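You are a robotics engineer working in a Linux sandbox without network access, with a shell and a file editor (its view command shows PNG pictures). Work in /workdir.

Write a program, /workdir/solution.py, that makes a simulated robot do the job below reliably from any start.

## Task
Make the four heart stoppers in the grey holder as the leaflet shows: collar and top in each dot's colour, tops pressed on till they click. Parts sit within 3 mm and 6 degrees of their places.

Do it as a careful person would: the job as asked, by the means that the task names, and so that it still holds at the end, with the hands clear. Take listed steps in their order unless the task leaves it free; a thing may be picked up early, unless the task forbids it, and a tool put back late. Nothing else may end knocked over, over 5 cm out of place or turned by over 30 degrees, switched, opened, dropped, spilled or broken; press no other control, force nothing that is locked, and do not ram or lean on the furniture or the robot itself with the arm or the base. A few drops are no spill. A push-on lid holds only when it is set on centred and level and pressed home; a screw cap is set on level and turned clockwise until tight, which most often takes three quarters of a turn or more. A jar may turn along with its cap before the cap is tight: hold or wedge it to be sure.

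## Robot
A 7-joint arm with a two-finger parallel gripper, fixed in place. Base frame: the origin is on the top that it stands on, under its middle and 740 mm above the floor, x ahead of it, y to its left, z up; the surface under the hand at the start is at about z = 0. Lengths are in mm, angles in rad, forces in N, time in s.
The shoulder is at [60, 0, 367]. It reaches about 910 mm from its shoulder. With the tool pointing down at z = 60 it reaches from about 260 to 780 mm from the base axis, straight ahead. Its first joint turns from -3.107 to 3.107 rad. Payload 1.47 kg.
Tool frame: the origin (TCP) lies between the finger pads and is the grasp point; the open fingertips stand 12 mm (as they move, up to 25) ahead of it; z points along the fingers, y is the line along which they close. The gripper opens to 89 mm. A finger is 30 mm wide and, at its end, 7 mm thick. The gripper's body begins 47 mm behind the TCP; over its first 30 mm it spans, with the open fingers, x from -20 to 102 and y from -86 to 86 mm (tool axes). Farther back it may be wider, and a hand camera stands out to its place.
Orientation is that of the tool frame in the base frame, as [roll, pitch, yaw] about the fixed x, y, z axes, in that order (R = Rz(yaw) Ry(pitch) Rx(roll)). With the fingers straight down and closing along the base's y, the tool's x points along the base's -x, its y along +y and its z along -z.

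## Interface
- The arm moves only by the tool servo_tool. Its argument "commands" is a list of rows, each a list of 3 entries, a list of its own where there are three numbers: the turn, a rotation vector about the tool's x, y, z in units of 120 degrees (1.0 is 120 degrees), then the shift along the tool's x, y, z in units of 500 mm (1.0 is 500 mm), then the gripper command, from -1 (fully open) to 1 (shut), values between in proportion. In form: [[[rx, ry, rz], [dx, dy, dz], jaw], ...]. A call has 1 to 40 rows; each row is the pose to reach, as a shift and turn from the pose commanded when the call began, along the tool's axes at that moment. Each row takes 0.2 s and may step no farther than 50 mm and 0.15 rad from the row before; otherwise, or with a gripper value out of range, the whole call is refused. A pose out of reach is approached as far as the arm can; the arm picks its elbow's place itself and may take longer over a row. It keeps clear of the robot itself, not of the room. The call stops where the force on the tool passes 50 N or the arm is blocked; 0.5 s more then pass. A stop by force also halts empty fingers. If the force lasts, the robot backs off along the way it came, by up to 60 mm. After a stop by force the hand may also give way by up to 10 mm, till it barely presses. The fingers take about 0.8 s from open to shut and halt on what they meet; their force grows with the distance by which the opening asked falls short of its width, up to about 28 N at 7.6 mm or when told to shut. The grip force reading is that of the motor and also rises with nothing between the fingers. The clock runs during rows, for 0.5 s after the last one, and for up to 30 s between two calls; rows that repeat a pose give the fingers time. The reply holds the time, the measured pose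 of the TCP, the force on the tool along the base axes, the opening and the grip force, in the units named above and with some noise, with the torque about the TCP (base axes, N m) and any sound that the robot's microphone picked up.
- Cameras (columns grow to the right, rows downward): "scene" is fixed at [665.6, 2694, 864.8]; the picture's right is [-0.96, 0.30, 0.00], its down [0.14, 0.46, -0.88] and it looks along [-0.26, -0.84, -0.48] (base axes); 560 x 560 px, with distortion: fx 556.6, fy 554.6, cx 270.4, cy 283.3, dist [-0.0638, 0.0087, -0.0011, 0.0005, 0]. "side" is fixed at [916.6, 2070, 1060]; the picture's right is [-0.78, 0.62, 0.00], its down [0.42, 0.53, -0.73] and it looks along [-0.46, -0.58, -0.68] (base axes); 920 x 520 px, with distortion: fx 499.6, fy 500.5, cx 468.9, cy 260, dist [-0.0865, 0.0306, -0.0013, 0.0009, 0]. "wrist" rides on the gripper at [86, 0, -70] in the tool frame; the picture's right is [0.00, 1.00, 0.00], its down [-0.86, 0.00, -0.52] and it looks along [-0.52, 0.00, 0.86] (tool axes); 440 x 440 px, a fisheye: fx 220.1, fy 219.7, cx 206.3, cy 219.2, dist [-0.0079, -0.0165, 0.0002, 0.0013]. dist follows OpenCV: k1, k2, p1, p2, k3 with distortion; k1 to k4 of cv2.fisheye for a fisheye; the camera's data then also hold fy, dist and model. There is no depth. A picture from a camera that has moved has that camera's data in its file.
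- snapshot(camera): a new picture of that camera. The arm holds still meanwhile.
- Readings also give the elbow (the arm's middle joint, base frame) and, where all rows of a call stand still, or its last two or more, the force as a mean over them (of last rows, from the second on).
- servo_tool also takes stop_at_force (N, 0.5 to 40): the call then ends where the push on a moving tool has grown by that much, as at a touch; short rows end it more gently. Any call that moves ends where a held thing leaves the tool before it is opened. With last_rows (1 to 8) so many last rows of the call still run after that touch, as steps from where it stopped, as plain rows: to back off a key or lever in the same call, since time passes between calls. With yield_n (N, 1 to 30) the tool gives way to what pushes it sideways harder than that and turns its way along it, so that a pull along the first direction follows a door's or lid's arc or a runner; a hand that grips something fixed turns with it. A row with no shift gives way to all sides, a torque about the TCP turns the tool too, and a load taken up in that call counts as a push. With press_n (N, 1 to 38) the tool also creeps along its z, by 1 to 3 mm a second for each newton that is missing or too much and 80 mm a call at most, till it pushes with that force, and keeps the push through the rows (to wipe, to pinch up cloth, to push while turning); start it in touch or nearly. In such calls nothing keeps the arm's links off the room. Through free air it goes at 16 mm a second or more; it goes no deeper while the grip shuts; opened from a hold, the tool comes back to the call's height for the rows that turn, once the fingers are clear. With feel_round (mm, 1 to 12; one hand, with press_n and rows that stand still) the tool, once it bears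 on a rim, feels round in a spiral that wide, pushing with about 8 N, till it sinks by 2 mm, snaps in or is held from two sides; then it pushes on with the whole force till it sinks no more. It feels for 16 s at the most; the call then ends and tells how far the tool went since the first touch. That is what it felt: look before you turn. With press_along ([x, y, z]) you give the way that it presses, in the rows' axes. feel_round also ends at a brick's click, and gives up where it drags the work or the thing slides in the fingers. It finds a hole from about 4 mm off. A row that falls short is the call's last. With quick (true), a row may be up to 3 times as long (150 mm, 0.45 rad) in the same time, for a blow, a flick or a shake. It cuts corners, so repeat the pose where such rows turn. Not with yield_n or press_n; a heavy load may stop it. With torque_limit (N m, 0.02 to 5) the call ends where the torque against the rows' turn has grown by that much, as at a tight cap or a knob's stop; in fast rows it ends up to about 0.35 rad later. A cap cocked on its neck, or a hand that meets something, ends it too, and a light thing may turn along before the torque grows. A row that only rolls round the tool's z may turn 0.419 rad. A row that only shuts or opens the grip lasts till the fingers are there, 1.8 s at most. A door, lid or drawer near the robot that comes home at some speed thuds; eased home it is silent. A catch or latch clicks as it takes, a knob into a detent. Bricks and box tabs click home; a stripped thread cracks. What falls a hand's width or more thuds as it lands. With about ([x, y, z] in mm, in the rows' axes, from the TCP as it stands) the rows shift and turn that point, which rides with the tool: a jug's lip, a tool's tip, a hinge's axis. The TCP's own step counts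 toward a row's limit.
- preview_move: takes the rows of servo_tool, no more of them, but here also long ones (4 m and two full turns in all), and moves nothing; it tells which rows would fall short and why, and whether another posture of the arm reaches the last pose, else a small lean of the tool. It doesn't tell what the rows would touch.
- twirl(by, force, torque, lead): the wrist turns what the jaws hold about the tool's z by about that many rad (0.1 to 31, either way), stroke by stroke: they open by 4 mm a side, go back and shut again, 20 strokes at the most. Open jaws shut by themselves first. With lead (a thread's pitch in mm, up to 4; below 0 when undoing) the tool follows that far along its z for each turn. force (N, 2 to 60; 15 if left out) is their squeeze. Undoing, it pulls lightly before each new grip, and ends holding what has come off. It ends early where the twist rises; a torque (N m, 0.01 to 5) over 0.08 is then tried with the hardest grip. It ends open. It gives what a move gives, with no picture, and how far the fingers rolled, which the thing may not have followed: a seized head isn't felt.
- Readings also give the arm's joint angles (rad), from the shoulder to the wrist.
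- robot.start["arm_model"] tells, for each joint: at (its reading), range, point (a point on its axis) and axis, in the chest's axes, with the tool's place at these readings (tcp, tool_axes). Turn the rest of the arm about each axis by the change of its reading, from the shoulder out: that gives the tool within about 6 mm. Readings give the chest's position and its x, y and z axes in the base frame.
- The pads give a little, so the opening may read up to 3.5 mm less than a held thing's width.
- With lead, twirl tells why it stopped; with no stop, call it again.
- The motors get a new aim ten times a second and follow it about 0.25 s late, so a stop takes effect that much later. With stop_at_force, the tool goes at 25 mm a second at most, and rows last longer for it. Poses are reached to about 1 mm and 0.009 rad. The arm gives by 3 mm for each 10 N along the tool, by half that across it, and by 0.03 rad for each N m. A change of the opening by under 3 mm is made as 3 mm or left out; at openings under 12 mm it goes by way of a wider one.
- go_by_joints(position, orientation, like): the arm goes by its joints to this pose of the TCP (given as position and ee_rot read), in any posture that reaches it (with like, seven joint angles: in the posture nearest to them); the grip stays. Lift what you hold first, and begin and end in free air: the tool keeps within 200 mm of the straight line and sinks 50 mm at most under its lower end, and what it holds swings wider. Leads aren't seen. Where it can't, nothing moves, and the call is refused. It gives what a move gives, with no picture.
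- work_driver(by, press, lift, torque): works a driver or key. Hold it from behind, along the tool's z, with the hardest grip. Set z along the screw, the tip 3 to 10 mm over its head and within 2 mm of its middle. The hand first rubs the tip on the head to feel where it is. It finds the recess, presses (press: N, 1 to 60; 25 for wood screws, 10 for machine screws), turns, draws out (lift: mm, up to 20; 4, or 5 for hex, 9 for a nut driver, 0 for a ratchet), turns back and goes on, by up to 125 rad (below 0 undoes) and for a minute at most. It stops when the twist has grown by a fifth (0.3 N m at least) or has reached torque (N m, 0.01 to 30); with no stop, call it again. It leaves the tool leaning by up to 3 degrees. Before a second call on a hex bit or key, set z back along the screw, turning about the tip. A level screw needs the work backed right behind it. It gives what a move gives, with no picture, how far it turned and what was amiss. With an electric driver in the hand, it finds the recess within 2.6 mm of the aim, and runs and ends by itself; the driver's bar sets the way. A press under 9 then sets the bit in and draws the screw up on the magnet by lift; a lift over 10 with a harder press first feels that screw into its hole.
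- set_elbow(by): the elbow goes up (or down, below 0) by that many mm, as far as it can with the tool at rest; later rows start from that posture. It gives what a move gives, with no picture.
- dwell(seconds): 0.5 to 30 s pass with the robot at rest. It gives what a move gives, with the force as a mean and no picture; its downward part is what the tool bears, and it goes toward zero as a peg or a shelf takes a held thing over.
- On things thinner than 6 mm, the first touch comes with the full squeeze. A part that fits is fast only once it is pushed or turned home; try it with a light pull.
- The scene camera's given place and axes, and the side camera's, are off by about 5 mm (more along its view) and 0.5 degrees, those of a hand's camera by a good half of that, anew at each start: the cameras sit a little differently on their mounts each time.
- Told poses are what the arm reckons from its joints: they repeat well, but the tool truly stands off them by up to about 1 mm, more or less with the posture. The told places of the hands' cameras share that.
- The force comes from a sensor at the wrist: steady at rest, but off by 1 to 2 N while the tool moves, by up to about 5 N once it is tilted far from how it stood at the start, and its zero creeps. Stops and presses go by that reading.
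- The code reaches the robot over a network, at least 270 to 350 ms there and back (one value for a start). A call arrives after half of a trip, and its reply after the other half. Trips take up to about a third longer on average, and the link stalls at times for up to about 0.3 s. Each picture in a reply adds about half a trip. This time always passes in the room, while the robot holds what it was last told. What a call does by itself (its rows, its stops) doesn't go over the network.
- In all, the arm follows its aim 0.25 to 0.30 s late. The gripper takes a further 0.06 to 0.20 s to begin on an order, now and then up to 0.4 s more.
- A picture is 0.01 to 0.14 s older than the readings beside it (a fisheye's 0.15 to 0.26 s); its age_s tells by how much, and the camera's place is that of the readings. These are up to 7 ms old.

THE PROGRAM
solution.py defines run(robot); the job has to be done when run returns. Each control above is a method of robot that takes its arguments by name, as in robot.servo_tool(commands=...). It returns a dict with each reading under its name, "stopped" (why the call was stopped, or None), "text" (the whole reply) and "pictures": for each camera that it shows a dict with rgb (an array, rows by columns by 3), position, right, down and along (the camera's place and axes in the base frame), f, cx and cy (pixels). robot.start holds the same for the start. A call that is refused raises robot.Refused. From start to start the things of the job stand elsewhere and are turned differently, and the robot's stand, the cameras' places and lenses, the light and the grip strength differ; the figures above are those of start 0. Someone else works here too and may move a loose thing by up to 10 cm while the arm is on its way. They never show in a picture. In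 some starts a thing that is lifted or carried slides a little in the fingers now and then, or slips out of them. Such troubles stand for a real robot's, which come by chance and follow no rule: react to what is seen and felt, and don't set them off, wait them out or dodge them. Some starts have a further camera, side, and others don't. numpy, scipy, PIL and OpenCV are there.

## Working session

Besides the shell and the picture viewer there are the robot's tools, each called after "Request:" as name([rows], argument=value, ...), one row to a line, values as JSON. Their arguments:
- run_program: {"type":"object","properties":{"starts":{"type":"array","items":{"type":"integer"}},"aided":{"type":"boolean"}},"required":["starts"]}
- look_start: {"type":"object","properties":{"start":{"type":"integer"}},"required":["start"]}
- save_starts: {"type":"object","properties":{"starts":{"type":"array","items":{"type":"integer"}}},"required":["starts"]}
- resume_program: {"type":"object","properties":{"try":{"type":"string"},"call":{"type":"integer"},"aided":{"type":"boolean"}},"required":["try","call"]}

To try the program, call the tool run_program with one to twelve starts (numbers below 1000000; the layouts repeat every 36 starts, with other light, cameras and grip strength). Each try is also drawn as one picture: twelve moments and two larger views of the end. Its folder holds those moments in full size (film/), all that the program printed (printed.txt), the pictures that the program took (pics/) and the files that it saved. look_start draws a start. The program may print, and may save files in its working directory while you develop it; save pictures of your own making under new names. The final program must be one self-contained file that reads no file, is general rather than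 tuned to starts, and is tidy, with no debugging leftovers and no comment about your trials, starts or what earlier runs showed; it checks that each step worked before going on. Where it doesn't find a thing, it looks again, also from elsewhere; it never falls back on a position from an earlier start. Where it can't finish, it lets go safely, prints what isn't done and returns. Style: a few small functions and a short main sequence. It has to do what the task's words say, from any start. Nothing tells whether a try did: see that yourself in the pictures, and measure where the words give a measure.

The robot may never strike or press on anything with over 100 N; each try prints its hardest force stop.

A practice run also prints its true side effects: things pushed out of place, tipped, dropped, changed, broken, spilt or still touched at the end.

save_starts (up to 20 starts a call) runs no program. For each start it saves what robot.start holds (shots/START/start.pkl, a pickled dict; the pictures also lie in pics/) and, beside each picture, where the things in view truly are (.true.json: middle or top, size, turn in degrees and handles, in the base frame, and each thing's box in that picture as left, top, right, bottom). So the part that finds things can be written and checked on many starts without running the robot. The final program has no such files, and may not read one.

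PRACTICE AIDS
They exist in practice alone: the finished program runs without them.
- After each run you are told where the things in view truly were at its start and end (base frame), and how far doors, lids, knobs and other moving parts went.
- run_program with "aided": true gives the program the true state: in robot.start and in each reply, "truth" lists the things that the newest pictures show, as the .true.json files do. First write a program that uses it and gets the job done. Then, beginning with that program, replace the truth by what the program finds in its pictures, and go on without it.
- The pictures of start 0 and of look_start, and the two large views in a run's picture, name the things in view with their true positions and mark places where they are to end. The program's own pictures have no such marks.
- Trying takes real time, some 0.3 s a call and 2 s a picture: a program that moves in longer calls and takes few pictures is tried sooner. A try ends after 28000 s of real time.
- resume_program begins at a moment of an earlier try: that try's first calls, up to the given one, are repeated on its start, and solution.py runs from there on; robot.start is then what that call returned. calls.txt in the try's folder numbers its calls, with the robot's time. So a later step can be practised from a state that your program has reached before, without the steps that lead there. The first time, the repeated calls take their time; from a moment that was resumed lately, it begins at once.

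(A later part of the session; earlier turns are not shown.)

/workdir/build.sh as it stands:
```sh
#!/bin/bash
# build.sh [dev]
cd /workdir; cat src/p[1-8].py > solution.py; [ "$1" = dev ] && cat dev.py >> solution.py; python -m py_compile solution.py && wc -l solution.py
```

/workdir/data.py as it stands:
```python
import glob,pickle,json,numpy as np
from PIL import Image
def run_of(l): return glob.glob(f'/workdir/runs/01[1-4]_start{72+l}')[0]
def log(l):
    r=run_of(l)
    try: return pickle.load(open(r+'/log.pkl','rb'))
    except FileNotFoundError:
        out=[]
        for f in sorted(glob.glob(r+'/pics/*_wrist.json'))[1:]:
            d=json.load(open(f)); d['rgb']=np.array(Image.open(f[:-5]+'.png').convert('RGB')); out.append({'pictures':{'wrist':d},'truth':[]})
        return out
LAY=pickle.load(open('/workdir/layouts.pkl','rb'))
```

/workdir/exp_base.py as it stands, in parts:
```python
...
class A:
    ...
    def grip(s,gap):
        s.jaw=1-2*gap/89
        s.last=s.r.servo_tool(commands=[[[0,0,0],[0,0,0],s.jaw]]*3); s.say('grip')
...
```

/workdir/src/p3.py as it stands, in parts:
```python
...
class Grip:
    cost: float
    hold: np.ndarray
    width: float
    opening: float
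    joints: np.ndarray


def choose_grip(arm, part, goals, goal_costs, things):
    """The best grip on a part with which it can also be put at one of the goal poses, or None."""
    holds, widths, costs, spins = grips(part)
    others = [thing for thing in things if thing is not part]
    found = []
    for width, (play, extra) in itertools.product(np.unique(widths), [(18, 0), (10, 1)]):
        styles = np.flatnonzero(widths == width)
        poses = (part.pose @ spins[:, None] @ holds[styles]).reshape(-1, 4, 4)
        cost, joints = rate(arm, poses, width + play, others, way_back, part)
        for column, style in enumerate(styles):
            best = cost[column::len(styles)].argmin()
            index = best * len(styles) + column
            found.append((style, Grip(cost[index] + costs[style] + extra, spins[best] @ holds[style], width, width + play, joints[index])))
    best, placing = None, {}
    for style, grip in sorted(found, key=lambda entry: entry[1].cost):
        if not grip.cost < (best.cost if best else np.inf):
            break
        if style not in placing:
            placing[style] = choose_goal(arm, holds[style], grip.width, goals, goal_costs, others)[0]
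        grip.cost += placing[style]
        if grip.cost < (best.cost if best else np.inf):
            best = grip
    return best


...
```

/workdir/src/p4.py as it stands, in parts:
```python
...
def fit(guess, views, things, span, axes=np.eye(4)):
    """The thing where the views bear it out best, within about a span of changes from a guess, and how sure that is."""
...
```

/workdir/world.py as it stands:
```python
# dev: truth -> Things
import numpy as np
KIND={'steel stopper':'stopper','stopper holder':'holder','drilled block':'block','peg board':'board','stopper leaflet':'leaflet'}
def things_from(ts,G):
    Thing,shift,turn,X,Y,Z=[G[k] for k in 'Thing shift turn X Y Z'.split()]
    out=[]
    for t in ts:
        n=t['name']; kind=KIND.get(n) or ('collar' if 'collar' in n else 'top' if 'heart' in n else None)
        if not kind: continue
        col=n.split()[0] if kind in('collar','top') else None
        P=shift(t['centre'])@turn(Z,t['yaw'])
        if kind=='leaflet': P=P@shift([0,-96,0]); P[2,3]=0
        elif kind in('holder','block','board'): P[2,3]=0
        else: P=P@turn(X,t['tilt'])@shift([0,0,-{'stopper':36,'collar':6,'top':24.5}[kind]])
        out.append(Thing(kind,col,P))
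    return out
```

```bash
cd /workdir; cat src/p7.py src/p8.py dev.py
```

```text
# ---------------------------------------------------------------- keeping track of the table

SURE = {"holder": 0.3, "leaflet": 0.23, "block": 0.5, "board": 0.4, "stopper": 0.42, "collar": 0.58, "top": 0.5}
FINDERS = {"holder": find_holder, "leaflet": find_leaflet, "block": find_wood, "board": find_wood,
           "collar": find_collars, "top": find_tops, "stopper": find_stoppers}
LOOKOUTS = np.array([turn(Z, way) @ turn(Y, tilt) @ turn(Z, spin) @ DOWN @ shift(-height / np.cos(np.radians(tilt)) * Z)
                     for way, tilt, height, spin in grid(range(0, 360, 45), (0, 20, 40), (140, 200), range(0, 360, 60))])


def ring(radius, height, bearings, side):
    """Tool poses on a ring round the shoulder, the camera looking along it."""
    return shift(SHOULDER) @ turn(Z, np.array(bearings)) @ shift([radius, 0, height]) @ turn(Z, 90 * side) @ DOWN


class Scene:
    """Where the things are, and the pictures taken since the last of them was moved."""

    def __init__(self, arm):
        self.arm, self.views, self.things = arm, [], [Thing("stand", None, np.eye(4))]
        self.holder, self.colours, self.spots = None, None, None

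    def loose(self, kind):
        return [thing for thing in self.things if thing.kind == kind and thing.slot is None]

    def seated(self, kind):
        return {thing.slot: thing for thing in self.things if thing.kind == kind and thing.slot is not None}

    def others(self, part):
        return [thing for thing in self.things if thing is not part]

    def seat(self, kind, slot):
        return self.holder.pose @ shift(HOLES[slot] * [1, 1, 0] + SEAT_HEIGHT[kind] * Z)

    def look(self):
        """Takes a picture, and keeps it without the part in the hand."""
        view = self.arm.look()
        self.views.append(copy.copy(view))
        self.views[-1].open = view.unhidden([self.arm.load] if self.arm.load else [])
        return view

    def rate_lookouts(self, poses):
        things = self.others(self.arm.load)
        costs, joints = postures(self.arm, poses, poses, things)
        return np.where(clearance(moved_balls(poses, self.arm.balls()), things) > 20, costs, np.inf), joints

    def tour(self, poses):
        """Looks from each of the poses that can be reached."""
        for pose in poses:
            costs, joints = self.rate_lookouts(pose[None])
            if np.isfinite(costs[0]):
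                self.arm.travel(pose, joints[0], self.things)
                self.look()

    def inspect(self, point, count):
        """Looks at a point from nearby, from as many new sides."""
        poses = shift(point) @ LOOKOUTS
        eyes = where(poses @ shift(CAMERA)) - point
        for _ in range(count):
            costs = self.rate_lookouts(poses)[0] + norm(eyes, axis=1) / 40
            for view in self.views:
                costs += 5 * np.exp(-(norm(point + eyes - where(view.pose), axis=1) / 110) ** 2)
            self.tour(poses[[costs.argmin()]])

    def find(self, kind, colour=None, count=1, looks=0):
        """Adds up to so many things of a kind that the pictures show for sure, with a few closer looks at doubtful ones."""
        allowed = (norm(TABLE - SHOULDER, axis=2) < 920) & (norm(TABLE - self.holder.middle, axis=2) < 580 if self.holder else True)
        for left in range(looks, -1, -1):
            found = []
            for thing in FINDERS[kind](Thing(kind, colour, None), self.views, self.others(self.arm.load), allowed):
                if len(found) < count and all(norm(thing.middle - other.middle) > 30 for other in found):
                    found.append(thing)
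            doubtful = [thing for thing in found if thing.sureness < SURE[kind] + 0.05]
            if not (left and doubtful):
                break
            for thing in doubtful:
                self.inspect(thing.middle, 2)
        found = [thing for thing in found if thing.sureness > SURE[kind]]
        self.things += found
        return found

    def set_holder(self, holder):
        """Takes a new pose of the holder, and moves the parts in it along."""
        for part in self.things:
            if part.slot is not None:
                part.pose = holder.pose @ inv(self.holder.pose) @ part.pose
        self.things, self.holder = self.others(self.holder) + [holder] * (holder not in self.things), holder

    def overview(self):
        """Looks round from high up till the holder and the leaflet are known."""
        here = bearing(where(self.arm.pose) - SHOULDER)
        side, self.views = -np.sign(here) or 1, []
        for way in (side, -side):
            poses = ring(360, 330, [here, *way * np.arange(-112.5, 113, 25)], way)
            self.tour([pose for pose in poses if not self.holder or way != side or norm(where(pose) - self.holder.middle) < 600])
            self.things = [thing for thing in self.things if thing.kind in ("stand", "leaflet") or thing.slot is not None or thing is self.arm.load]
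            for holder in self.find("holder"):
                self.set_holder(holder)
                if self.loose("leaflet") or self.find("leaflet"):
                    return
            here = bearing(where(self.arm.pose) - SHOULDER)
        raise Setback("the holder and the leaflet are not both in sight")

    def survey(self, wanted):
        """Finds everything anew; it looks harder for the kind that is wanted next."""
        if not self.arm.load:
            self.arm.jaws(0)
        self.overview()
        middle = self.holder.middle
        towards = bearing(middle - SHOULDER)
        self.tour(shift(middle + 150 * Z) @ turn(Z, towards + np.array([45, 135, 225, 315])) @ DOWN @ shift(-30 * X))
        if not self.colours:
            calibrate(self.views, self.holder)
            self.colours = dot_colours(telling(self.views, self.holder, 4), self.holder)
        self.tour(ring(600, 250, towards + np.arange(-60, 61, 20), 1))
        for kind in ("block", "board"):
            self.find(kind)
        for kind, colour in itertools.product(("collar", "top"), COLOURS):
            if not any(thing.kind == kind and thing.colour == colour for thing in self.things):
                self.find(kind, colour, looks=2 * (kind == wanted))
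        missing = 4 - sum(thing.kind == "stopper" for thing in self.things)
        if missing:
            self.find("stopper", count=missing, looks=3)
        self.map_table()

    def map_table(self):
        """Notes coloured clutter that is none of the known things, and the spots where the table is seen to be bare."""
        things = self.others(self.arm.load)
        apart = np.all([norm((TABLE - thing.middle)[..., :2], axis=2) > 110 for thing in things], 0)
        coloured = overhead(self.views, things, "any", 25)
        self.things += [Thing("clutter", None, shift(place)) for place in blobs(coloured, 30, apart & (blur(coloured, 2) > 0.3), 8)]
        bare = cv2.erode(blur(overhead(self.views, things, "table", 0), 1.5), np.ones((21, 21))) > 0.6
        reach = norm(TABLE - SHOULDER, axis=2)
        self.spots = TABLE[::8, ::8][(bare & (reach > 290) & (reach < 620))[::8, ::8]]

    def free_spots(self, part):
        """A few places on the bare table with room round them, near the holder and the part."""
        room = clearance(np.column_stack([self.spots + 5 * Z, 0 * self.spots[:, 0]])[:, None], self.others(part), 100)
        costs, chosen = norm(self.spots - self.holder.middle, axis=1) + norm(self.spots - part.middle, axis=1) / 3 - 8 * room, []
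        for spot in self.spots[np.argsort(costs)[room[np.argsort(costs)] > 50]]:
            if len(chosen) < 8 and all(norm(spot - other) > 60 for other in chosen):
                chosen.append(spot)
        return np.array(chosen).reshape(-1, 3)

    def refit(self, thing, views, shifts=5):
        """The thing as the views show it near where it is thought to be."""
        turns = {"holder": 1.5, "top": 8, "stopper": 0 if thing.upright else 8}.get(thing.kind, 0)
        return fit(thing, views, self.others(thing), (shifts, shifts, 0, 0, 0, turns))

    def check_around(self, view, point):
        """Makes sure that nothing that the view shows near a point has been moved."""
        for thing in self.others(self.arm.load):
            if thing.kind in SURE and thing.slot is None and norm(thing.middle - point) < 220:
                found = self.refit(thing, [view], 3)
                if found.shown > 100 and found.sureness < 0.4 * SURE[thing.kind]:
                    raise Setback(f"the {thing} is no longer where it was")


# ---------------------------------------------------------------- the steps of the job

STUD = {"stopper": 34, "collar": 24, "top": 12}
PECKS = sorted((turn(Z, angle)[:3, 0] * radius for radius, count in ((0, 1), (1.7, 6), (3.3, 12)) for angle in np.arange(count) * 360 / count), key=norm)


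def goals_for(scene, part, slots):
    """Where a part may go next: poses, their costs, and the slot of each or None for a rest on the table."""
    spins = FLIPS if part.kind == "top" else SPINS
    goals = [(shift(rise * Z) @ scene.seat(part.kind, slot) @ spin, rise / 8, slot) for slot in slots for spin in spins
             for rise in ((2, 12) if part.kind == "stopper" else (0,)) if part.upright or part.kind != "top"]
    rests = [(np.eye(4), SPINS[::2], 0)] * (part.kind != "stopper")
    if part.kind != "collar" and not (part.kind == "top" and part.upright):
        height, tilt = (10, 93 * np.sign(part.pose[2, 1])) if part.kind == "top" else (14, 77)
        roll = 0 if part.kind == "top" else 90 - bearing(part.pose[2, :2])
        rests += [(shift(height * Z) @ turn(X, tilt) @ turn(Z, roll) @ shift(-MIDDLE[part.kind] * Z), SPINS[::4], 4)]
    detour = 7 if goals else 0
    goals += [(shift(spot) @ spin @ rest, cost + detour, None) for spot in scene.free_spots(part) for rest, spins, cost in rests for spin in spins]
    if not goals:
        raise Setback(f"there is no room for the {part}")
    poses, costs, slots = zip(*goals)
    return np.array(poses), np.array(costs), slots


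def study(scene, top):
    """Looks closely at a top that doesn't stand, to be sure how it lies."""
    scene.inspect(top.middle, 2)
    found = find_tops(top, scene.views, scene.others(top), norm((TABLE - top.middle)[..., :2], axis=2) < 40)
    if not found or found[0].sureness < SURE["top"]:
        raise Setback(f"the {top} is no longer where it was")
    top.pose = fit(found[0], telling(scene.views, top, 5), scene.others(top), (3, 3, 3, 6, 6, 6)).pose


def sight(scene, part):
    """Finds a part again in a new picture."""
    view = scene.look()
    found = scene.refit(part, [view])
    if found.sureness < 0.7 * SURE[part.kind]:
        raise Setback(f"the {part} is no longer where it was")
    scene.check_around(view, part.middle)
    part.pose = found.pose


def pick(scene, part, grip):
    arm = scene.arm
    arm.jaws(grip.opening)
    arm.travel(way_back(part.pose @ grip.hold, HOVER), grip.joints, scene.things)
    sight(scene, part)
    arm.move(way_back(part.pose @ grip.hold, 50), touch=5)
    if not arm.stopped:
        sight(scene, part)
        arm.move(way_back(part.pose @ grip.hold, 15), part.pose @ grip.hold, step=3, touch=5)
    goal = part.pose @ grip.hold
    if norm(where(arm.pose) - where(goal)) < 3:
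        arm.jaws(0)
        if abs(arm.gap - grip.width) < 4:
            part.pose = shift(arm.pose[:3, 1] * (arm.pose[:3, 1] @ (where(arm.pose) - where(goal)))) @ part.pose
            arm.load, arm.grip, scene.views = part, replace(grip, hold=inv(part.pose) @ arm.pose), []
        else:
            arm.jaws(grip.opening)
    arm.move(*[way_back(goal, rise) for rise in (15, HOVER) if way_back(goal, rise)[2, 3] > arm.pose[2, 3]], step=10)
    if not arm.load:
        raise Setback(f"the {part} could not be gripped")


def see_load(scene, view):
    """Finds out how the part sits in the fingers."""
    arm, part = scene.arm, scene.arm.load
    found = fit(part, [view], [], (4, 0, 3, 0, 8, 8 * (part.kind == "top" and arm.grip.width > 40)), arm.pose)
    part.pose, part.sureness, arm.grip.hold = found.pose, found.sureness, inv(found.pose) @ arm.pose


def release(scene):
    """Opens the fingers and rises from the part."""
    arm, part = scene.arm, scene.arm.load
    arm.load, scene.views = None, []
    arm.jaws(arm.gap + 12)
    arm.move(straight_up(arm.aim, 20), straight_up(arm.aim, HOVER), step=10)
    return part


def height_over(arm, goal):
    return arm.load.pose[2, 3] - goal[2, 3]


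def set_down(scene, goal):
    """Lowers the part to a rest on the table and leaves it there."""
    arm = scene.arm
    arm.move(straight_up(goal @ arm.grip.hold, 12), touch=5)
    arm.move(straight_up(goal @ arm.grip.hold, -8), step=1, touch=3)
    if height_over(arm, goal) > 8:
        arm.move(straight_up(goal @ arm.grip.hold, HOVER))
        raise Setback(f"something is in the way of the {arm.load}")
    part = release(scene)
    part.pose = shift((where(part.pose) - where(goal)) * [1, 1, 0]) @ goal
    sight(scene, part)


def thread(scene, goal):
    """Lowers the part into its hole or over its stud, trying round the place where it lands on the rim."""
    arm, depth = scene.arm, STUD[scene.arm.load.kind]
    for offset in PECKS:
        tool = shift(offset) @ goal @ arm.grip.hold
        arm.move(straight_up(tool, depth + 4), step=8, touch=4)
        arm.move(straight_up(tool, -2 * (arm.load.kind != "stopper")), step=1.2, touch=4)
        if height_over(arm, goal) < 6:
            return
        arm.move(shift((depth + 4 - height_over(arm, goal)) * Z) @ arm.aim)
    arm.move(straight_up(arm.aim, 60))
    raise Setback(f"the {arm.load} does not go on")


def press(scene, seat):
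    """Presses the top in the hand on till it clicks; if it slides in the fingers, they shut and press it from above."""
    arm = scene.arm
    home = seat @ arm.grip.hold
    arm.move(shift((home[2, 3] - 9 - arm.aim[2, 3]) * Z) @ arm.aim, step=1, touch=24)
    clicked = arm.clicked
    arm.move(shift((home[2, 3] - arm.aim[2, 3]) * Z) @ arm.aim)
    release(scene)
    if not clicked:
        poses = shift((49 + fingertip(0)) * Z) @ seat @ FLIPS @ DOWN
        costs, joints = rate(arm, poses, 0, scene.loose("leaflet"), straight_up)
        arm.jaws(0)
        arm.travel(straight_up(poses[costs.argmin()], HOVER), joints[costs.argmin()], scene.things)
        arm.move(straight_up(poses[costs.argmin()], 8), touch=5)
        arm.move(straight_up(poses[costs.argmin()], -16), step=1, touch=32)
        clicked = arm.clicked
        arm.move(straight_up(poses[costs.argmin()], HOVER))
    return clicked


def put_in(scene, goal, slot):
    """Puts the part in the hand at its seat."""
    arm, part = scene.arm, scene.arm.load
    place = inv(scene.holder.pose) @ goal
    for rise in (None, STUD[part.kind] + 32):
        if rise:
            arm.move(straight_up(goal @ arm.grip.hold, rise), touch=5)
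        see_load(scene, scene.look())
        holder = scene.refit(scene.holder, scene.views[-1:], 3)
        if holder.sureness < 0.7 * SURE["holder"]:
            raise Setback("the holder is no longer where it was")
        scene.set_holder(holder)
        goal = holder.pose @ place
    if part.kind != "stopper":
        stopper = scene.seated("stopper")[slot]
        goal = shift((where(scene.refit(stopper, scene.views[-1:], 1.5).pose) - where(goal)) * [1, 1, 0]) @ goal
    thread(scene, goal)
    if part.kind == "top":
        if not press(scene, goal):
            print("no click")
    else:
        release(scene)
    part.pose, part.slot = scene.seat(part.kind, slot), slot
    if scene.refit(part, [scene.look()], 2).sureness < 0.6 * SURE[part.kind]:
        part.slot = None
        raise Setback(f"the {part} does not sit at its place")


def carry(scene, slots):
    """Takes the part in the hand to one of the slots, or else to a rest on the table."""
    arm, part = scene.arm, scene.arm.load
    see_load(scene, scene.look())
    goals, costs, slots = goals_for(scene, replace(part, pose=arm.grip.taken), slots)
    cost, best, joints = choose_goal(arm, arm.grip.hold, arm.grip.width, goals, costs, scene.others(part))
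    if not np.isfinite(cost):
        raise Setback(f"the {part} can be put nowhere as it is held")
    arm.travel(straight_up(goals[best] @ arm.grip.hold, HOVER), joints, scene.things)
    if slots[best] is None:
        view = scene.look()
        see_load(scene, view)
        scene.check_around(scene.views[-1], where(goals[best]))
        set_down(scene, goals[best])
    else:
        put_in(scene, goals[best], slots[best])


def slots_for(scene, part):
    if part.kind == "stopper":
        return [slot for slot in range(4) if slot not in scene.seated("stopper")]
    return [scene.colours.index(part.colour)] * (part.kind == "collar" or len(scene.seated("collar")) == 4)


def advance(scene, parts):
    """Takes the first of the parts that can be gripped one move further."""
    for part in sorted(parts, key=lambda part: -part.middle[2]):
        if scene.arm.load:
            break
        if part.kind == "top" and not part.upright:
            study(scene, part)
        grip = choose_grip(scene.arm, part, *goals_for(scene, part, slots_for(scene, part))[:2], scene.things)
        if grip:
            grip.taken = part.pose
            pick(scene, part, grip)
    if not scene.arm.load:
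        raise Setback("none of the parts needed next can be found and gripped")
    carry(scene, slots_for(scene, scene.arm.load))


def persist(scene, kind, waiting, done):
    """Moves parts of a kind till a step is done; after a setback it surveys the table again."""
    setbacks = []
    for _ in range(24):
        try:
            if scene.stale:
                scene.survey(kind)
                scene.stale = False
            if done() and not scene.arm.load:
                return
            advance(scene, [part for part in scene.loose(kind) if waiting(part)])
        except Setback as setback:
            print("Setback:", setback)
            setbacks, scene.stale = setbacks + [setback], True
            if len(setbacks) > 5:
                break
    raise Setback(f"{kind}s")


def run(robot):
    scene = Scene(Arm(robot))
    scene.stale = True
    try:
        persist(scene, "stopper", lambda part: True, lambda: len(scene.seated("stopper")) == 4)
        persist(scene, "top", lambda part: not part.upright, lambda: sum(top.upright for top in scene.loose("top")) == 4)
        persist(scene, "collar", lambda part: True, lambda: len(scene.seated("collar")) == 4)
        persist(scene, "top", lambda part: True, lambda: len(scene.seated("top")) == 4)
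    except Setback as setback:
        print("Not done:", setback)


# ================================================================ DEV ONLY
import pickle, time, traceback
np.set_printoptions(precision=1, suppress=True, linewidth=200)
_L = open("log.txt", "w"); _S = {"n": 0, "truth": [], "meta": [], "clock": 0, "last": {}}
_KIND = {'steel stopper': 'stopper', 'stopper holder': 'holder', 'drilled block': 'block', 'peg board': 'board'}
def _say(*a): print(f"[{_S['clock']:.0f}s p{_S['n']}]", *a, file=_L, flush=True)
def _centre(t): return where(t.pose @ shift({"stopper": 36, "collar": 6, "top": 24.5, "holder": 20, "block": 19, "board": 14}.get(t.kind, 0) * Z))
def _name(t): return {"top": f"{t.colour} heart top", "collar": f"{t.colour} collar"}.get(t.kind) or {v: k for k, v in _KIND.items()}.get(t.kind)
def _err(t):
    c = [o for o in _S["truth"] if o["name"] == _name(t)]
    s = f"{t} {_centre(t)} lean {lean(t.pose):.0f} sure {t.sureness:.2f}/{t.shown:.0f}"
    if not c: return s
    o = min(c, key=lambda o: norm(np.array(o["centre"]) - _centre(t)))
    return s + f" ERR {_centre(t) - o['centre']} tilt {o['tilt']} dyaw {(bearing(t.pose[:3, 0]) - o['yaw'] + 90) % 180 - 90:.0f}"
class _Proxy:
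    def __init__(s, r): s.r = r; s.start = r.start; s.Refused = r.Refused
    def __getattr__(s, name):
        def call(**k):
            t0 = time.time()
            try: rep = getattr(s.r, name)(**k)
            except s.Refused as e: _say("REFUSED", name, e, k if name != "servo_tool" else ""); raise
            _S["wait"] = _S.get("wait", 0) + time.time() - t0
            if name == "snapshot":
                _S["n"] += 1; _S["truth"] = rep.get("truth") or []
                for o in _S["truth"]:
                    if "steel" not in o["name"]:
                        p = _S["last"].get(o["name"])
                        if p and norm(np.subtract(p, o["centre"])) > 2.5 and not (_S.get("held") and _name(_S["held"]) == o["name"]): _say("   TRUTH moved", o["name"], p, "->", o["centre"], o["tilt"])
                        _S["last"][o["name"]] = o["centre"]
            else:
                _S["clock"] = rep["clock"]; _S["calls"] = _S.get("calls", 0) + 1
                heard = [l for l in rep["text"].split("\n") if "heard" in l]
                if rep["stopped"] or heard: _say("   ", name, "call", _S["calls"] + _S["n"], rep["position"], "F", rep["force"], "gap", rep["finger_gap"], (rep["stopped"] or "")[:70 if "as was asked" not in (rep["stopped"] or "") else 20], heard)
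            return rep
        return call
def _wrap(owner, name, after=None, before=None):
    g = globals(); f = g[name] if owner is None else getattr(owner, name)
    def w(*a, **k):
        if before: before(*a, **k)
        r = f(*a, **k)
        if after: after(r, *a, **k)
        return r
    g.__setitem__(name, w) if owner is None else setattr(owner, name, w)
def _keep(r, scene):
    a = scene.arm
    _S["meta"].append(dict(n=_S["n"], tool=a.pose, gap=a.gap, mount=a.mount.copy(), joints=a.joints, truth=_S["truth"], load=scene.things.index(a.load) if a.load else None,
                           things=[(t.kind, t.colour, t.pose, t.slot) for t in scene.things]))
_wrap(Scene, "look", _keep)
_wrap(Scene, "survey", lambda r, s, w: _say("survey done: spots", len(s.spots), "clutter", [t.middle[:2] for t in s.loose("clutter")], "mount", where(s.arm.mount), s.colours), lambda s, w: _say("SURVEY", w))
_wrap(Scene, "find", lambda r, s, kind, colour=None, **k: _say("  find", kind, colour, [f"{_centre(t)} l{lean(t.pose):.0f} {t.sureness:.2f}" for t in r]))
_wrap(Scene, "refit", lambda r, s, t, *a: _say("  refit", _err(r), "by", r.middle - t.middle) if not (a[1:] == (3,) and r.sureness > 0.7 * SURE[t.kind] and (t.kind != "holder" or not s.arm.load)) and r.shown > 0 else None)
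_wrap(None, "study", lambda r, s, t: _say("  study", _err(t)))
def _pick(s, p, g): _S["held"] = p; _say("PICK", p, p.middle, f"cost {g.cost:.1f} width {g.width}/{g.opening} tilt {lean(p.pose @ g.hold @ DOWN):.0f}", g.joints)
_wrap(None, "pick", lambda r, s, p, g: _say("  gap", s.arm.gap), _pick)
def _pre(s, v): _S["hold"] = inv(s.arm.grip.hold) @ shift(MIDDLE[s.arm.load.kind] * Z)
def _post(r, s, v):
    h = inv(s.arm.grip.hold) @ shift(MIDDLE[s.arm.load.kind] * Z); e = _err(s.arm.load)
    _say("  load", e, "by", where(h) - where(_S["hold"]), Rotation.from_matrix(h[:3, :3] @ _S["hold"][:3, :3].T).as_rotvec(degrees=True))
_wrap(None, "see_load", _post, _pre)
_wrap(None, "set_down", None, lambda s, g: _say("SET DOWN", where(g), f"lean {lean(g):.0f} tool tilt {lean(g @ s.arm.grip.hold @ DOWN):.0f}"))
_wrap(None, "put_in", None, lambda s, g, k: _say("PUT IN", k, where(g), f"tool tilt {lean(g @ s.arm.grip.hold @ DOWN):.0f}"))
_wrap(None, "thread", lambda r, s, g: _say("  threaded", f"{height_over(s.arm, g):.1f}", (where(s.arm.load.pose) - where(g))[:2]))
_wrap(None, "press", lambda r, *a: _say("  click", r))
_init = Setback.__init__
Setback.__init__ = lambda s, m: (_say("SETBACK", m), _init(s, m))[1]
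_run = run
def run(robot):
    t0 = time.time()
    try: _run(_Proxy(robot))
    except Exception: traceback.print_exc(); traceback.print_exc(file=_L)
    print(f"real {time.time() - t0:.0f} wait {_S.get('wait', 0):.0f} cpu {time.process_time():.0f} pics {_S['n']} clock {_S['clock']}")
    _L.flush(); pickle.dump(_S["meta"], open("meta.pkl", "wb"))
```

```bash
cd /workdir; cat runs/016_start12/log.txt; ls runs/016_start12; cat vis.py
```

```text
[0s p0] SURVEY stopper
[23s p9]    TRUTH moved poured panel [-113.0, -537.0, 52.0] -> [-145.0, -506.0, 52.0] 3
[23s p9]    TRUTH moved poured panel [-145.0, -506.0, 52.0] -> [-177.0, -474.0, 52.0] 3
[26s p10]    TRUTH moved poured panel [-177.0, -474.0, 52.0] -> [-209.0, -442.0, 52.0] 3
[26s p10]    TRUTH moved poured panel [-209.0, -442.0, 52.0] -> [-177.0, -474.0, 52.0] 3
[26s p10]    TRUTH moved poured panel [-177.0, -474.0, 52.0] -> [-145.0, -506.0, 52.0] 3
[26s p10]   find holder None ['[378.2 118.2  20. ] l0 0.54']
[26s p10]   find leaflet None ['[521.  -17.2   0. ] l0 0.33']
[64s p18]   find block None ['[605.9 191.6  19. ] l0 0.76']
[64s p18]   find board None ['[226.4 -46.3  14. ] l0 0.87']
[64s p18]   find collar red ['[463.9 281.9   6. ] l0 1.14']
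[64s p18]   find collar yellow ['[407.5 427.2   6. ] l0 1.10']
[64s p18]   find collar teal ['[481.2  66.7   6. ] l0 1.18']
[64s p18]   find collar purple ['[309.3 170.3   6. ] l0 1.14']
[64s p18]   find top red ['[210.1 -46.5  26.8] l91 0.83']
[64s p18]   find top yellow ['[426.9 -45.3  11. ] l95 0.93']
[64s p18]   find top teal ['[ 180.9 -192.9   10.7] l93 0.86']
[64s p18]   find top purple ['[ 319.5 -159.4   11.2] l92 0.93']
[64s p18]   find stopper None ['[323.9 299.7  36. ] l0 0.76', '[535.7 334.3  36. ] l0 0.71', '[469.1 442.3  36. ] l0 0.68', '[520.7 230.   36. ] l0 0.58']
[64s p18] survey done: spots 170 clutter [array([880., 432.]), array([776., 456.]), array([784., 600.]), array([720., 548.]), array([856., 532.]), array([576., 896.]), array([-300., -576.]), array([-300., -672.])] mount [-0.6 -0.   1. ] ('red', 'yellow', 'teal', 'purple')
[64s p18] PICK stopper [323.9 299.7  41. ] cost 1.4 width 26/44 tilt 0 [ 0.9  0.1 -0.   2.5  0.   0.5  0.6]
[101s p19]   refit stopper [324.  299.7  36. ] lean 0 sure 0.62/217 ERR [-1.  -0.3  0. ] tilt 0 dyaw -30 by [ 0.1 -0.1  0. ]
[105s p20]   refit stopper [323.8 299.5  36. ] lean 0 sure 0.71/286 ERR [-1.2 -0.5  0. ] tilt 0 dyaw -30 by [-0.2 -0.2  0. ]
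[105s p20]   refit stopper [467.6 442.8  36. ] lean 0 sure 0.14/10 ERR [-2.4 -0.2  0. ] tilt 0 dyaw 8 by [-1.5  0.4  0. ]
[105s p20]   refit stopper [520.7 228.9  36. ] lean 0 sure 0.16/10 ERR [-0.3 -1.1  0. ] tilt 0 dyaw -6 by [-0.  -1.2  0. ]
[115s p20]   gap 26.0
[115s p21]   load stopper [321.1 298.6 128.4] lean 0 sure 0.96/757 ERR [-2.9 -0.4 -2.6] tilt 0 dyaw -30 by [-2.2 -0.   2.4] [-0.  -0.3 -0. ]
Traceback (most recent call last):
  File "solution.py", line 1249, in run
    try: _run(_Proxy(robot))
         ~~~~^^^^^^^^^^^^^^^
  File "solution.py", line 1173, in run
    persist(scene, "stopper", lambda part: True, lambda: len(scene.seated("stopper")) == 4)
    ~~~~~~~^^^^^^^^^^^^^^^^^^^^^^^^^^^^^^^^^^^^^^^^^^^^^^^^^^^^^^^^^^^^^^^^^^^^^^^^^^^^^^^^
  File "solution.py", line 1160, in persist
    advance(scene, [part for part in scene.loose(kind) if waiting(part)])
    ~~~~~~~^^^^^^^^^^^^^^^^^^^^^^^^^^^^^^^^^^^^^^^^^^^^^^^^^^^^^^^^^^^^^^
  File "solution.py", line 1147, in advance
    carry(scene, slots_for(scene, scene.arm.load))
    ~~~~~^^^^^^^^^^^^^^^^^^^^^^^^^^^^^^^^^^^^^^^^^
  File "solution.py", line 1114, in carry
    goals, costs, slots = goals_for(scene, replace(part, pose=arm.grip.taken), slots)
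                                                              ^^^^^^^^^^^^^^
AttributeError: 'Grip' object has no attribute 'taken'
calls.txt
film
film.png
log.txt
meta.pkl
pics
printed.txt
solution.py
import pickle,sys,time,numpy as np,cv2
from PIL import Image
from data import *
from world import things_from
G={}
def load(*n):
    exec(compile(''.join(open(f'/workdir/src/p{i}.py').read() for i in n),'prog','exec'),G); return {k:v for k,v in G.items() if not k.startswith('__')}
np.set_printoptions(precision=2,suppress=True,linewidth=200)
def mkview(e,mount):
    p=e['pictures']['wrist']; st=e.get('state')
    if st:
        T=G['shift'](st['position']); T[:3,:3]=G['Rotation'].from_euler('xyz',st['ee_rot']).as_matrix(); gap=st['finger_gap']
    else:
        C=G['shift'](p['position']); C[:3,:3]=np.transpose([p[k] for k in('right','down','along')])
        M=G['shift']([86,0,-70]); M[:3,:3]=np.transpose([[0,1,0],[-.856,0,-.517],[-.517,0,.856]]); T=C@np.linalg.inv(M); gap=0
    v=G['View'](p,T,gap,mount); v.rgb=p['rgb']; return v
def overlay(v,things,sc=1,col=(0,255,255),im=None):
    im=cv2.resize(v.rgb,None,fx=sc,fy=sc,interpolation=cv2.INTER_CUBIC) if im is None else im
    for t in things:
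        for s in G['SHAPES'][t.kind]:
            if not s.look: continue
            for e in v.outline(s,(np.linalg.inv(v.pose)@t.pose)[None])[2]:
                a,b=(((e+.5)*sc-.5)*16).clip(-1e6,1e6).astype(int); cv2.line(im,tuple(a),tuple(b),col,1,cv2.LINE_AA,4)
    return im
def crop(v,t,things=None,size=110,out=220):
    c=v.pixels(t.middle[None])[0]; w=size*v.focal[0]/np.linalg.norm(t.middle-v.pose[:3,3]); sc=max(1,int(round(out/w)))
    im=overlay(v,[t] if things is None else things,sc); return cv2.resize(cv2.getRectSubPix(im,(int(w*sc),int(w*sc)),tuple(map(float,(c+.5)*sc))),(out,out))
def tile(ims,cols,path='/workdir/v/m.png'):
    ims=[np.dstack([(np.clip(i,0,1)*255).astype(np.uint8)]*3) if i.ndim==2 else i for i in ims]
    while len(ims)%cols: ims.append(ims[0]*0)
    Image.fromarray(np.vstack([np.hstack(ims[i:i+cols]) for i in range(0,len(ims),cols)])).save(path)
def label(im,s): im=np.ascontiguousarray(im); cv2.putText(im,s,(2,12),0,.4,(255,255,255),1,cv2.LINE_AA); return im
```

```bash
cd /workdir; python - <<'E'
import re
p=open('src/p3.py').read()
p=p.replace("""    opening: float
    joints: np.ndarray
""","""    opening: float
    joints: np.ndarray
    taken: np.ndarray
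""").replace("width, width + play, joints[index])))","width, width + play, joints[index], part.pose)))")
open('src/p3.py','w').write(p)
p=open('src/p8.py').read()
p=p.replace("            grip.taken = part.pose\n","")
p=p.replace("found = fit(part, [view], [], (4, 0, 3, 0, 8, 8 * (part.kind == \"top\" and arm.grip.width > 40)), arm.pose)","found = fit(part, [view], [], (4, 0, 0, 0, 8, 8 * (part.kind == \"top\" and arm.grip.width > 40)), arm.pose)")
open('src/p8.py','w').write(p)
E
./build.sh dev
```

```text
1252 solution.py
```

Request:
run_program(starts=[12,14,15], aided=true)

```text
start 12: the program ran to its end; ended at 1044 s after 501 calls; force stops 0; side effects: none; picture: runs/017_start12/film.png
truly, at the start (base frame, mm): stopper holder middle [382.0, 117.0, 20.0], turned -127.0 degrees; steel stopper middle [470.0, 443.0, 36.0], turned -8.0 degrees; red collar middle [464.0, 282.0, 6.0], turned 77.0 degrees; steel stopper middle [521.0, 230.0, 36.0], turned 6.0 degrees; yellow collar middle [408.0, 428.0, 6.0], turned -158.0 degrees; steel stopper middle [536.0, 334.0, 36.0], turned -45.0 degrees; teal collar middle [481.0, 67.0, 6.0], turned -101.0 degrees; steel stopper middle [325.0, 300.0, 36.0], turned -150.0 degrees; purple collar middle [310.0, 170.0, 6.0], turned -70.0 degrees; red heart top middle [211.0, -46.0, 26.0], turned -26.0 degrees; yellow heart top middle [427.0, -45.0, 10.0], turned 176.0 degrees; teal heart top middle [180.0, -192.0, 10.0], turned -140.0 degrees; purple heart top middle [320.0, -159.0, 10.0], turned 155.0 degrees; drilled block middle [607.0, 192.0, 19.0], turned -135.0 degrees
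truly, at the end (base frame, mm): stopper holder middle [382.0, 117.0, 20.0], turned -127.0 degrees; steel stopper middle [407.0, 138.0, 42.0], turned -30.0 degrees; red collar middle [444.0, 187.0, 60.0], turned 55.0 degrees; steel stopper middle [330.0, 39.0, 42.0], turned -2.0 degrees; yellow collar middle [407.0, 138.0, 60.0], turned 165.0 degrees; steel stopper middle [368.0, 88.0, 42.0], turned -53.0 degrees; teal collar middle [481.0, 67.0, 6.0], turned -101.0 degrees; steel stopper middle [444.0, 188.0, 42.0], turned -159.0 degrees; purple collar middle [310.0, 170.0, 6.0], turned -70.0 degrees; red heart top middle [276.0, 479.0, 25.0], turned 58.0 degrees; yellow heart top middle [340.0, 254.0, 25.0], turned 28.0 degrees; teal heart top middle [278.0, 352.0, 25.0], turned 91.0 degrees; purple heart top middle [529.0, 383.0, 25.0], turned 119.0 degrees
Setback: the leaflet is no longer where it was
Setback: the holder and the leaflet are not both in sight
Setback: the holder and the leaflet are not both in sight
Setback: the holder and the leaflet are not both in sight
Setback: the holder and the leaflet are not both in sight
Setback: the holder and the leaflet are not both in sight
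Not done: collars
real 628 wait 392 cpu 204 pics 187 clock 1043.4

start 14: the program ran to its end; ended at 757 s after 380 calls; force stops 0; side effects: stopper top yellow is still touched; picture: runs/017_start14/film.png
truly, at the start (base frame, mm): stopper holder middle [266.0, 272.0, 20.0], turned -93.0 degrees; steel stopper middle [381.0, 247.0, 36.0], turned -95.0 degrees; red collar middle [169.0, 266.0, 6.0], turned -172.0 degrees; steel stopper middle [206.0, 480.0, 36.0], turned -150.0 degrees; yellow collar middle [65.0, 369.0, 6.0], turned 84.0 degrees; steel stopper middle [104.0, 533.0, 36.0], turned -52.0 degrees; teal collar middle [28.0, 302.0, 6.0], turned 177.0 degrees; steel stopper middle [273.0, 607.0, 36.0], turned 20.0 degrees; purple collar middle [129.0, 468.0, 6.0], turned 107.0 degrees; red heart top middle [392.0, 0.0, 10.0], turned 0.0 degrees; yellow heart top middle [82.0, 251.0, 10.0], turned 1.0 degrees; teal heart top middle [243.0, -11.0, 26.0], turned -176.0 degrees; purple heart top middle [395.0, 163.0, 10.0], turned -115.0 degrees; drilled block middle [343.0, 465.0, 19.0], turned -90.0 degrees; tall poured block middle [177.0, 775.0, 21.0], turned 10.0 degrees; medium poured block middle [274.0, 772.0, 16.0], turned -110.0 degrees
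truly, at the end (base frame, mm): stopper holder middle [266.0, 272.0, 20.0], turned -93.0 degrees; steel stopper middle [268.0, 179.0, 42.0], turned -95.0 degrees; red collar middle [169.0, 266.0, 6.0], turned -172.0 degrees; steel stopper middle [277.0, 364.0, 42.0], turned -151.0 degrees; yellow collar middle [65.0, 369.0, 6.0], turned 84.0 degrees; steel stopper middle [270.0, 241.0, 42.0], turned -79.0 degrees; teal collar middle [28.0, 302.0, 6.0], turned 177.0 degrees; steel stopper middle [274.0, 303.0, 42.0], turned 48.0 degrees; purple collar middle [129.0, 468.0, 6.0], turned 107.0 degrees; red heart top middle [307.0, -193.0, 25.0], turned -2.0 degrees; yellow heart top middle [81.0, 360.0, 312.0], turned -86.0 degrees; teal heart top middle [183.0, 577.0, 25.0], turned 179.0 degrees; purple heart top middle [19.0, 514.0, 10.0], turned -122.0 degrees; drilled block middle [319.0, 481.0, 19.0], turned -104.0 degrees
Setback: the block is no longer where it was
Setback: the holder and the leaflet are not both in sight
Setback: the holder and the leaflet are not both in sight
Setback: the holder and the leaflet are not both in sight
Setback: the holder and the leaflet are not both in sight
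Setback: the holder and the leaflet are not both in sight
Not done: tops
real 507 wait 321 cpu 149 pics 153 clock 756.8

start 15: the program ran to its end; ended at 529 s after 260 calls; force stops 0; side effects: none; picture: runs/017_start15/film.png
truly, at the start (base frame, mm): stopper holder middle [302.0, 338.0, 20.0], turned -92.0 degrees; steel stopper middle [530.0, 605.0, 36.0], turned -170.0 degrees; red collar middle [201.0, 452.0, 6.0], turned 137.0 degrees; steel stopper middle [384.0, 459.0, 36.0], turned -138.0 degrees; yellow collar middle [300.0, 540.0, 6.0], turned -123.0 degrees; steel stopper middle [367.0, 691.0, 36.0], turned -128.0 degrees; teal collar middle [275.0, 594.0, 6.0], turned 172.0 degrees; steel stopper middle [152.0, 527.0, 36.0], turned 110.0 degrees; purple collar middle [99.0, 471.0, 6.0], turned -117.0 degrees; red heart top middle [411.0, 236.0, 10.0], turned -147.0 degrees; yellow heart top middle [450.0, 91.0, 10.0], turned -107.0 degrees; teal heart top middle [224.0, 137.0, 26.0], turned -52.0 degrees; purple heart top middle [222.0, 367.0, 10.0], turned -172.0 degrees; stopper leaflet middle [582.0, 350.0, 133.0], turned -90.0 degrees; peg board middle [212.0, 101.0, 14.0], turned -110.0 degrees
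truly, at the end (base frame, mm): stopper holder middle [302.0, 338.0, 20.0], turned -92.0 degrees; steel stopper middle [304.0, 244.0, 42.0], turned 52.0 degrees; red collar middle [201.0, 452.0, 6.0], turned 137.0 degrees; steel stopper middle [307.0, 306.0, 42.0], turned -110.0 degrees; yellow collar middle [300.0, 540.0, 6.0], turned -123.0 degrees; steel stopper middle [310.0, 369.0, 42.0], turned -131.0 degrees; teal collar middle [275.0, 594.0, 6.0], turned 172.0 degrees; steel stopper middle [312.0, 430.0, 42.0], turned 93.0 degrees; purple collar middle [99.0, 471.0, 6.0], turned -117.0 degrees; red heart top middle [52.0, 259.0, 10.0], turned 149.0 degrees; yellow heart top middle [450.0, 91.0, 10.0], turned -107.0 degrees; teal heart top middle [-12.0, 416.0, 10.0], turned 3.0 degrees; purple heart top middle [222.0, 367.0, 10.0], turned -172.0 degrees; peg board middle [212.0, 101.0, 14.0], turned -110.0 degrees
Setback: a move was refused (it found no way there; nothing moved)
Setback: the holder and the leaflet are not both in sight
Setback: the arm was stopped on its way
Setback: the red top left the fingers
Setback: the holder and the leaflet are not both in sight
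Setback: the holder and the leaflet are not both in sight
Not done: tops
real 354 wait 203 cpu 119 pics 100 clock 528.2
```

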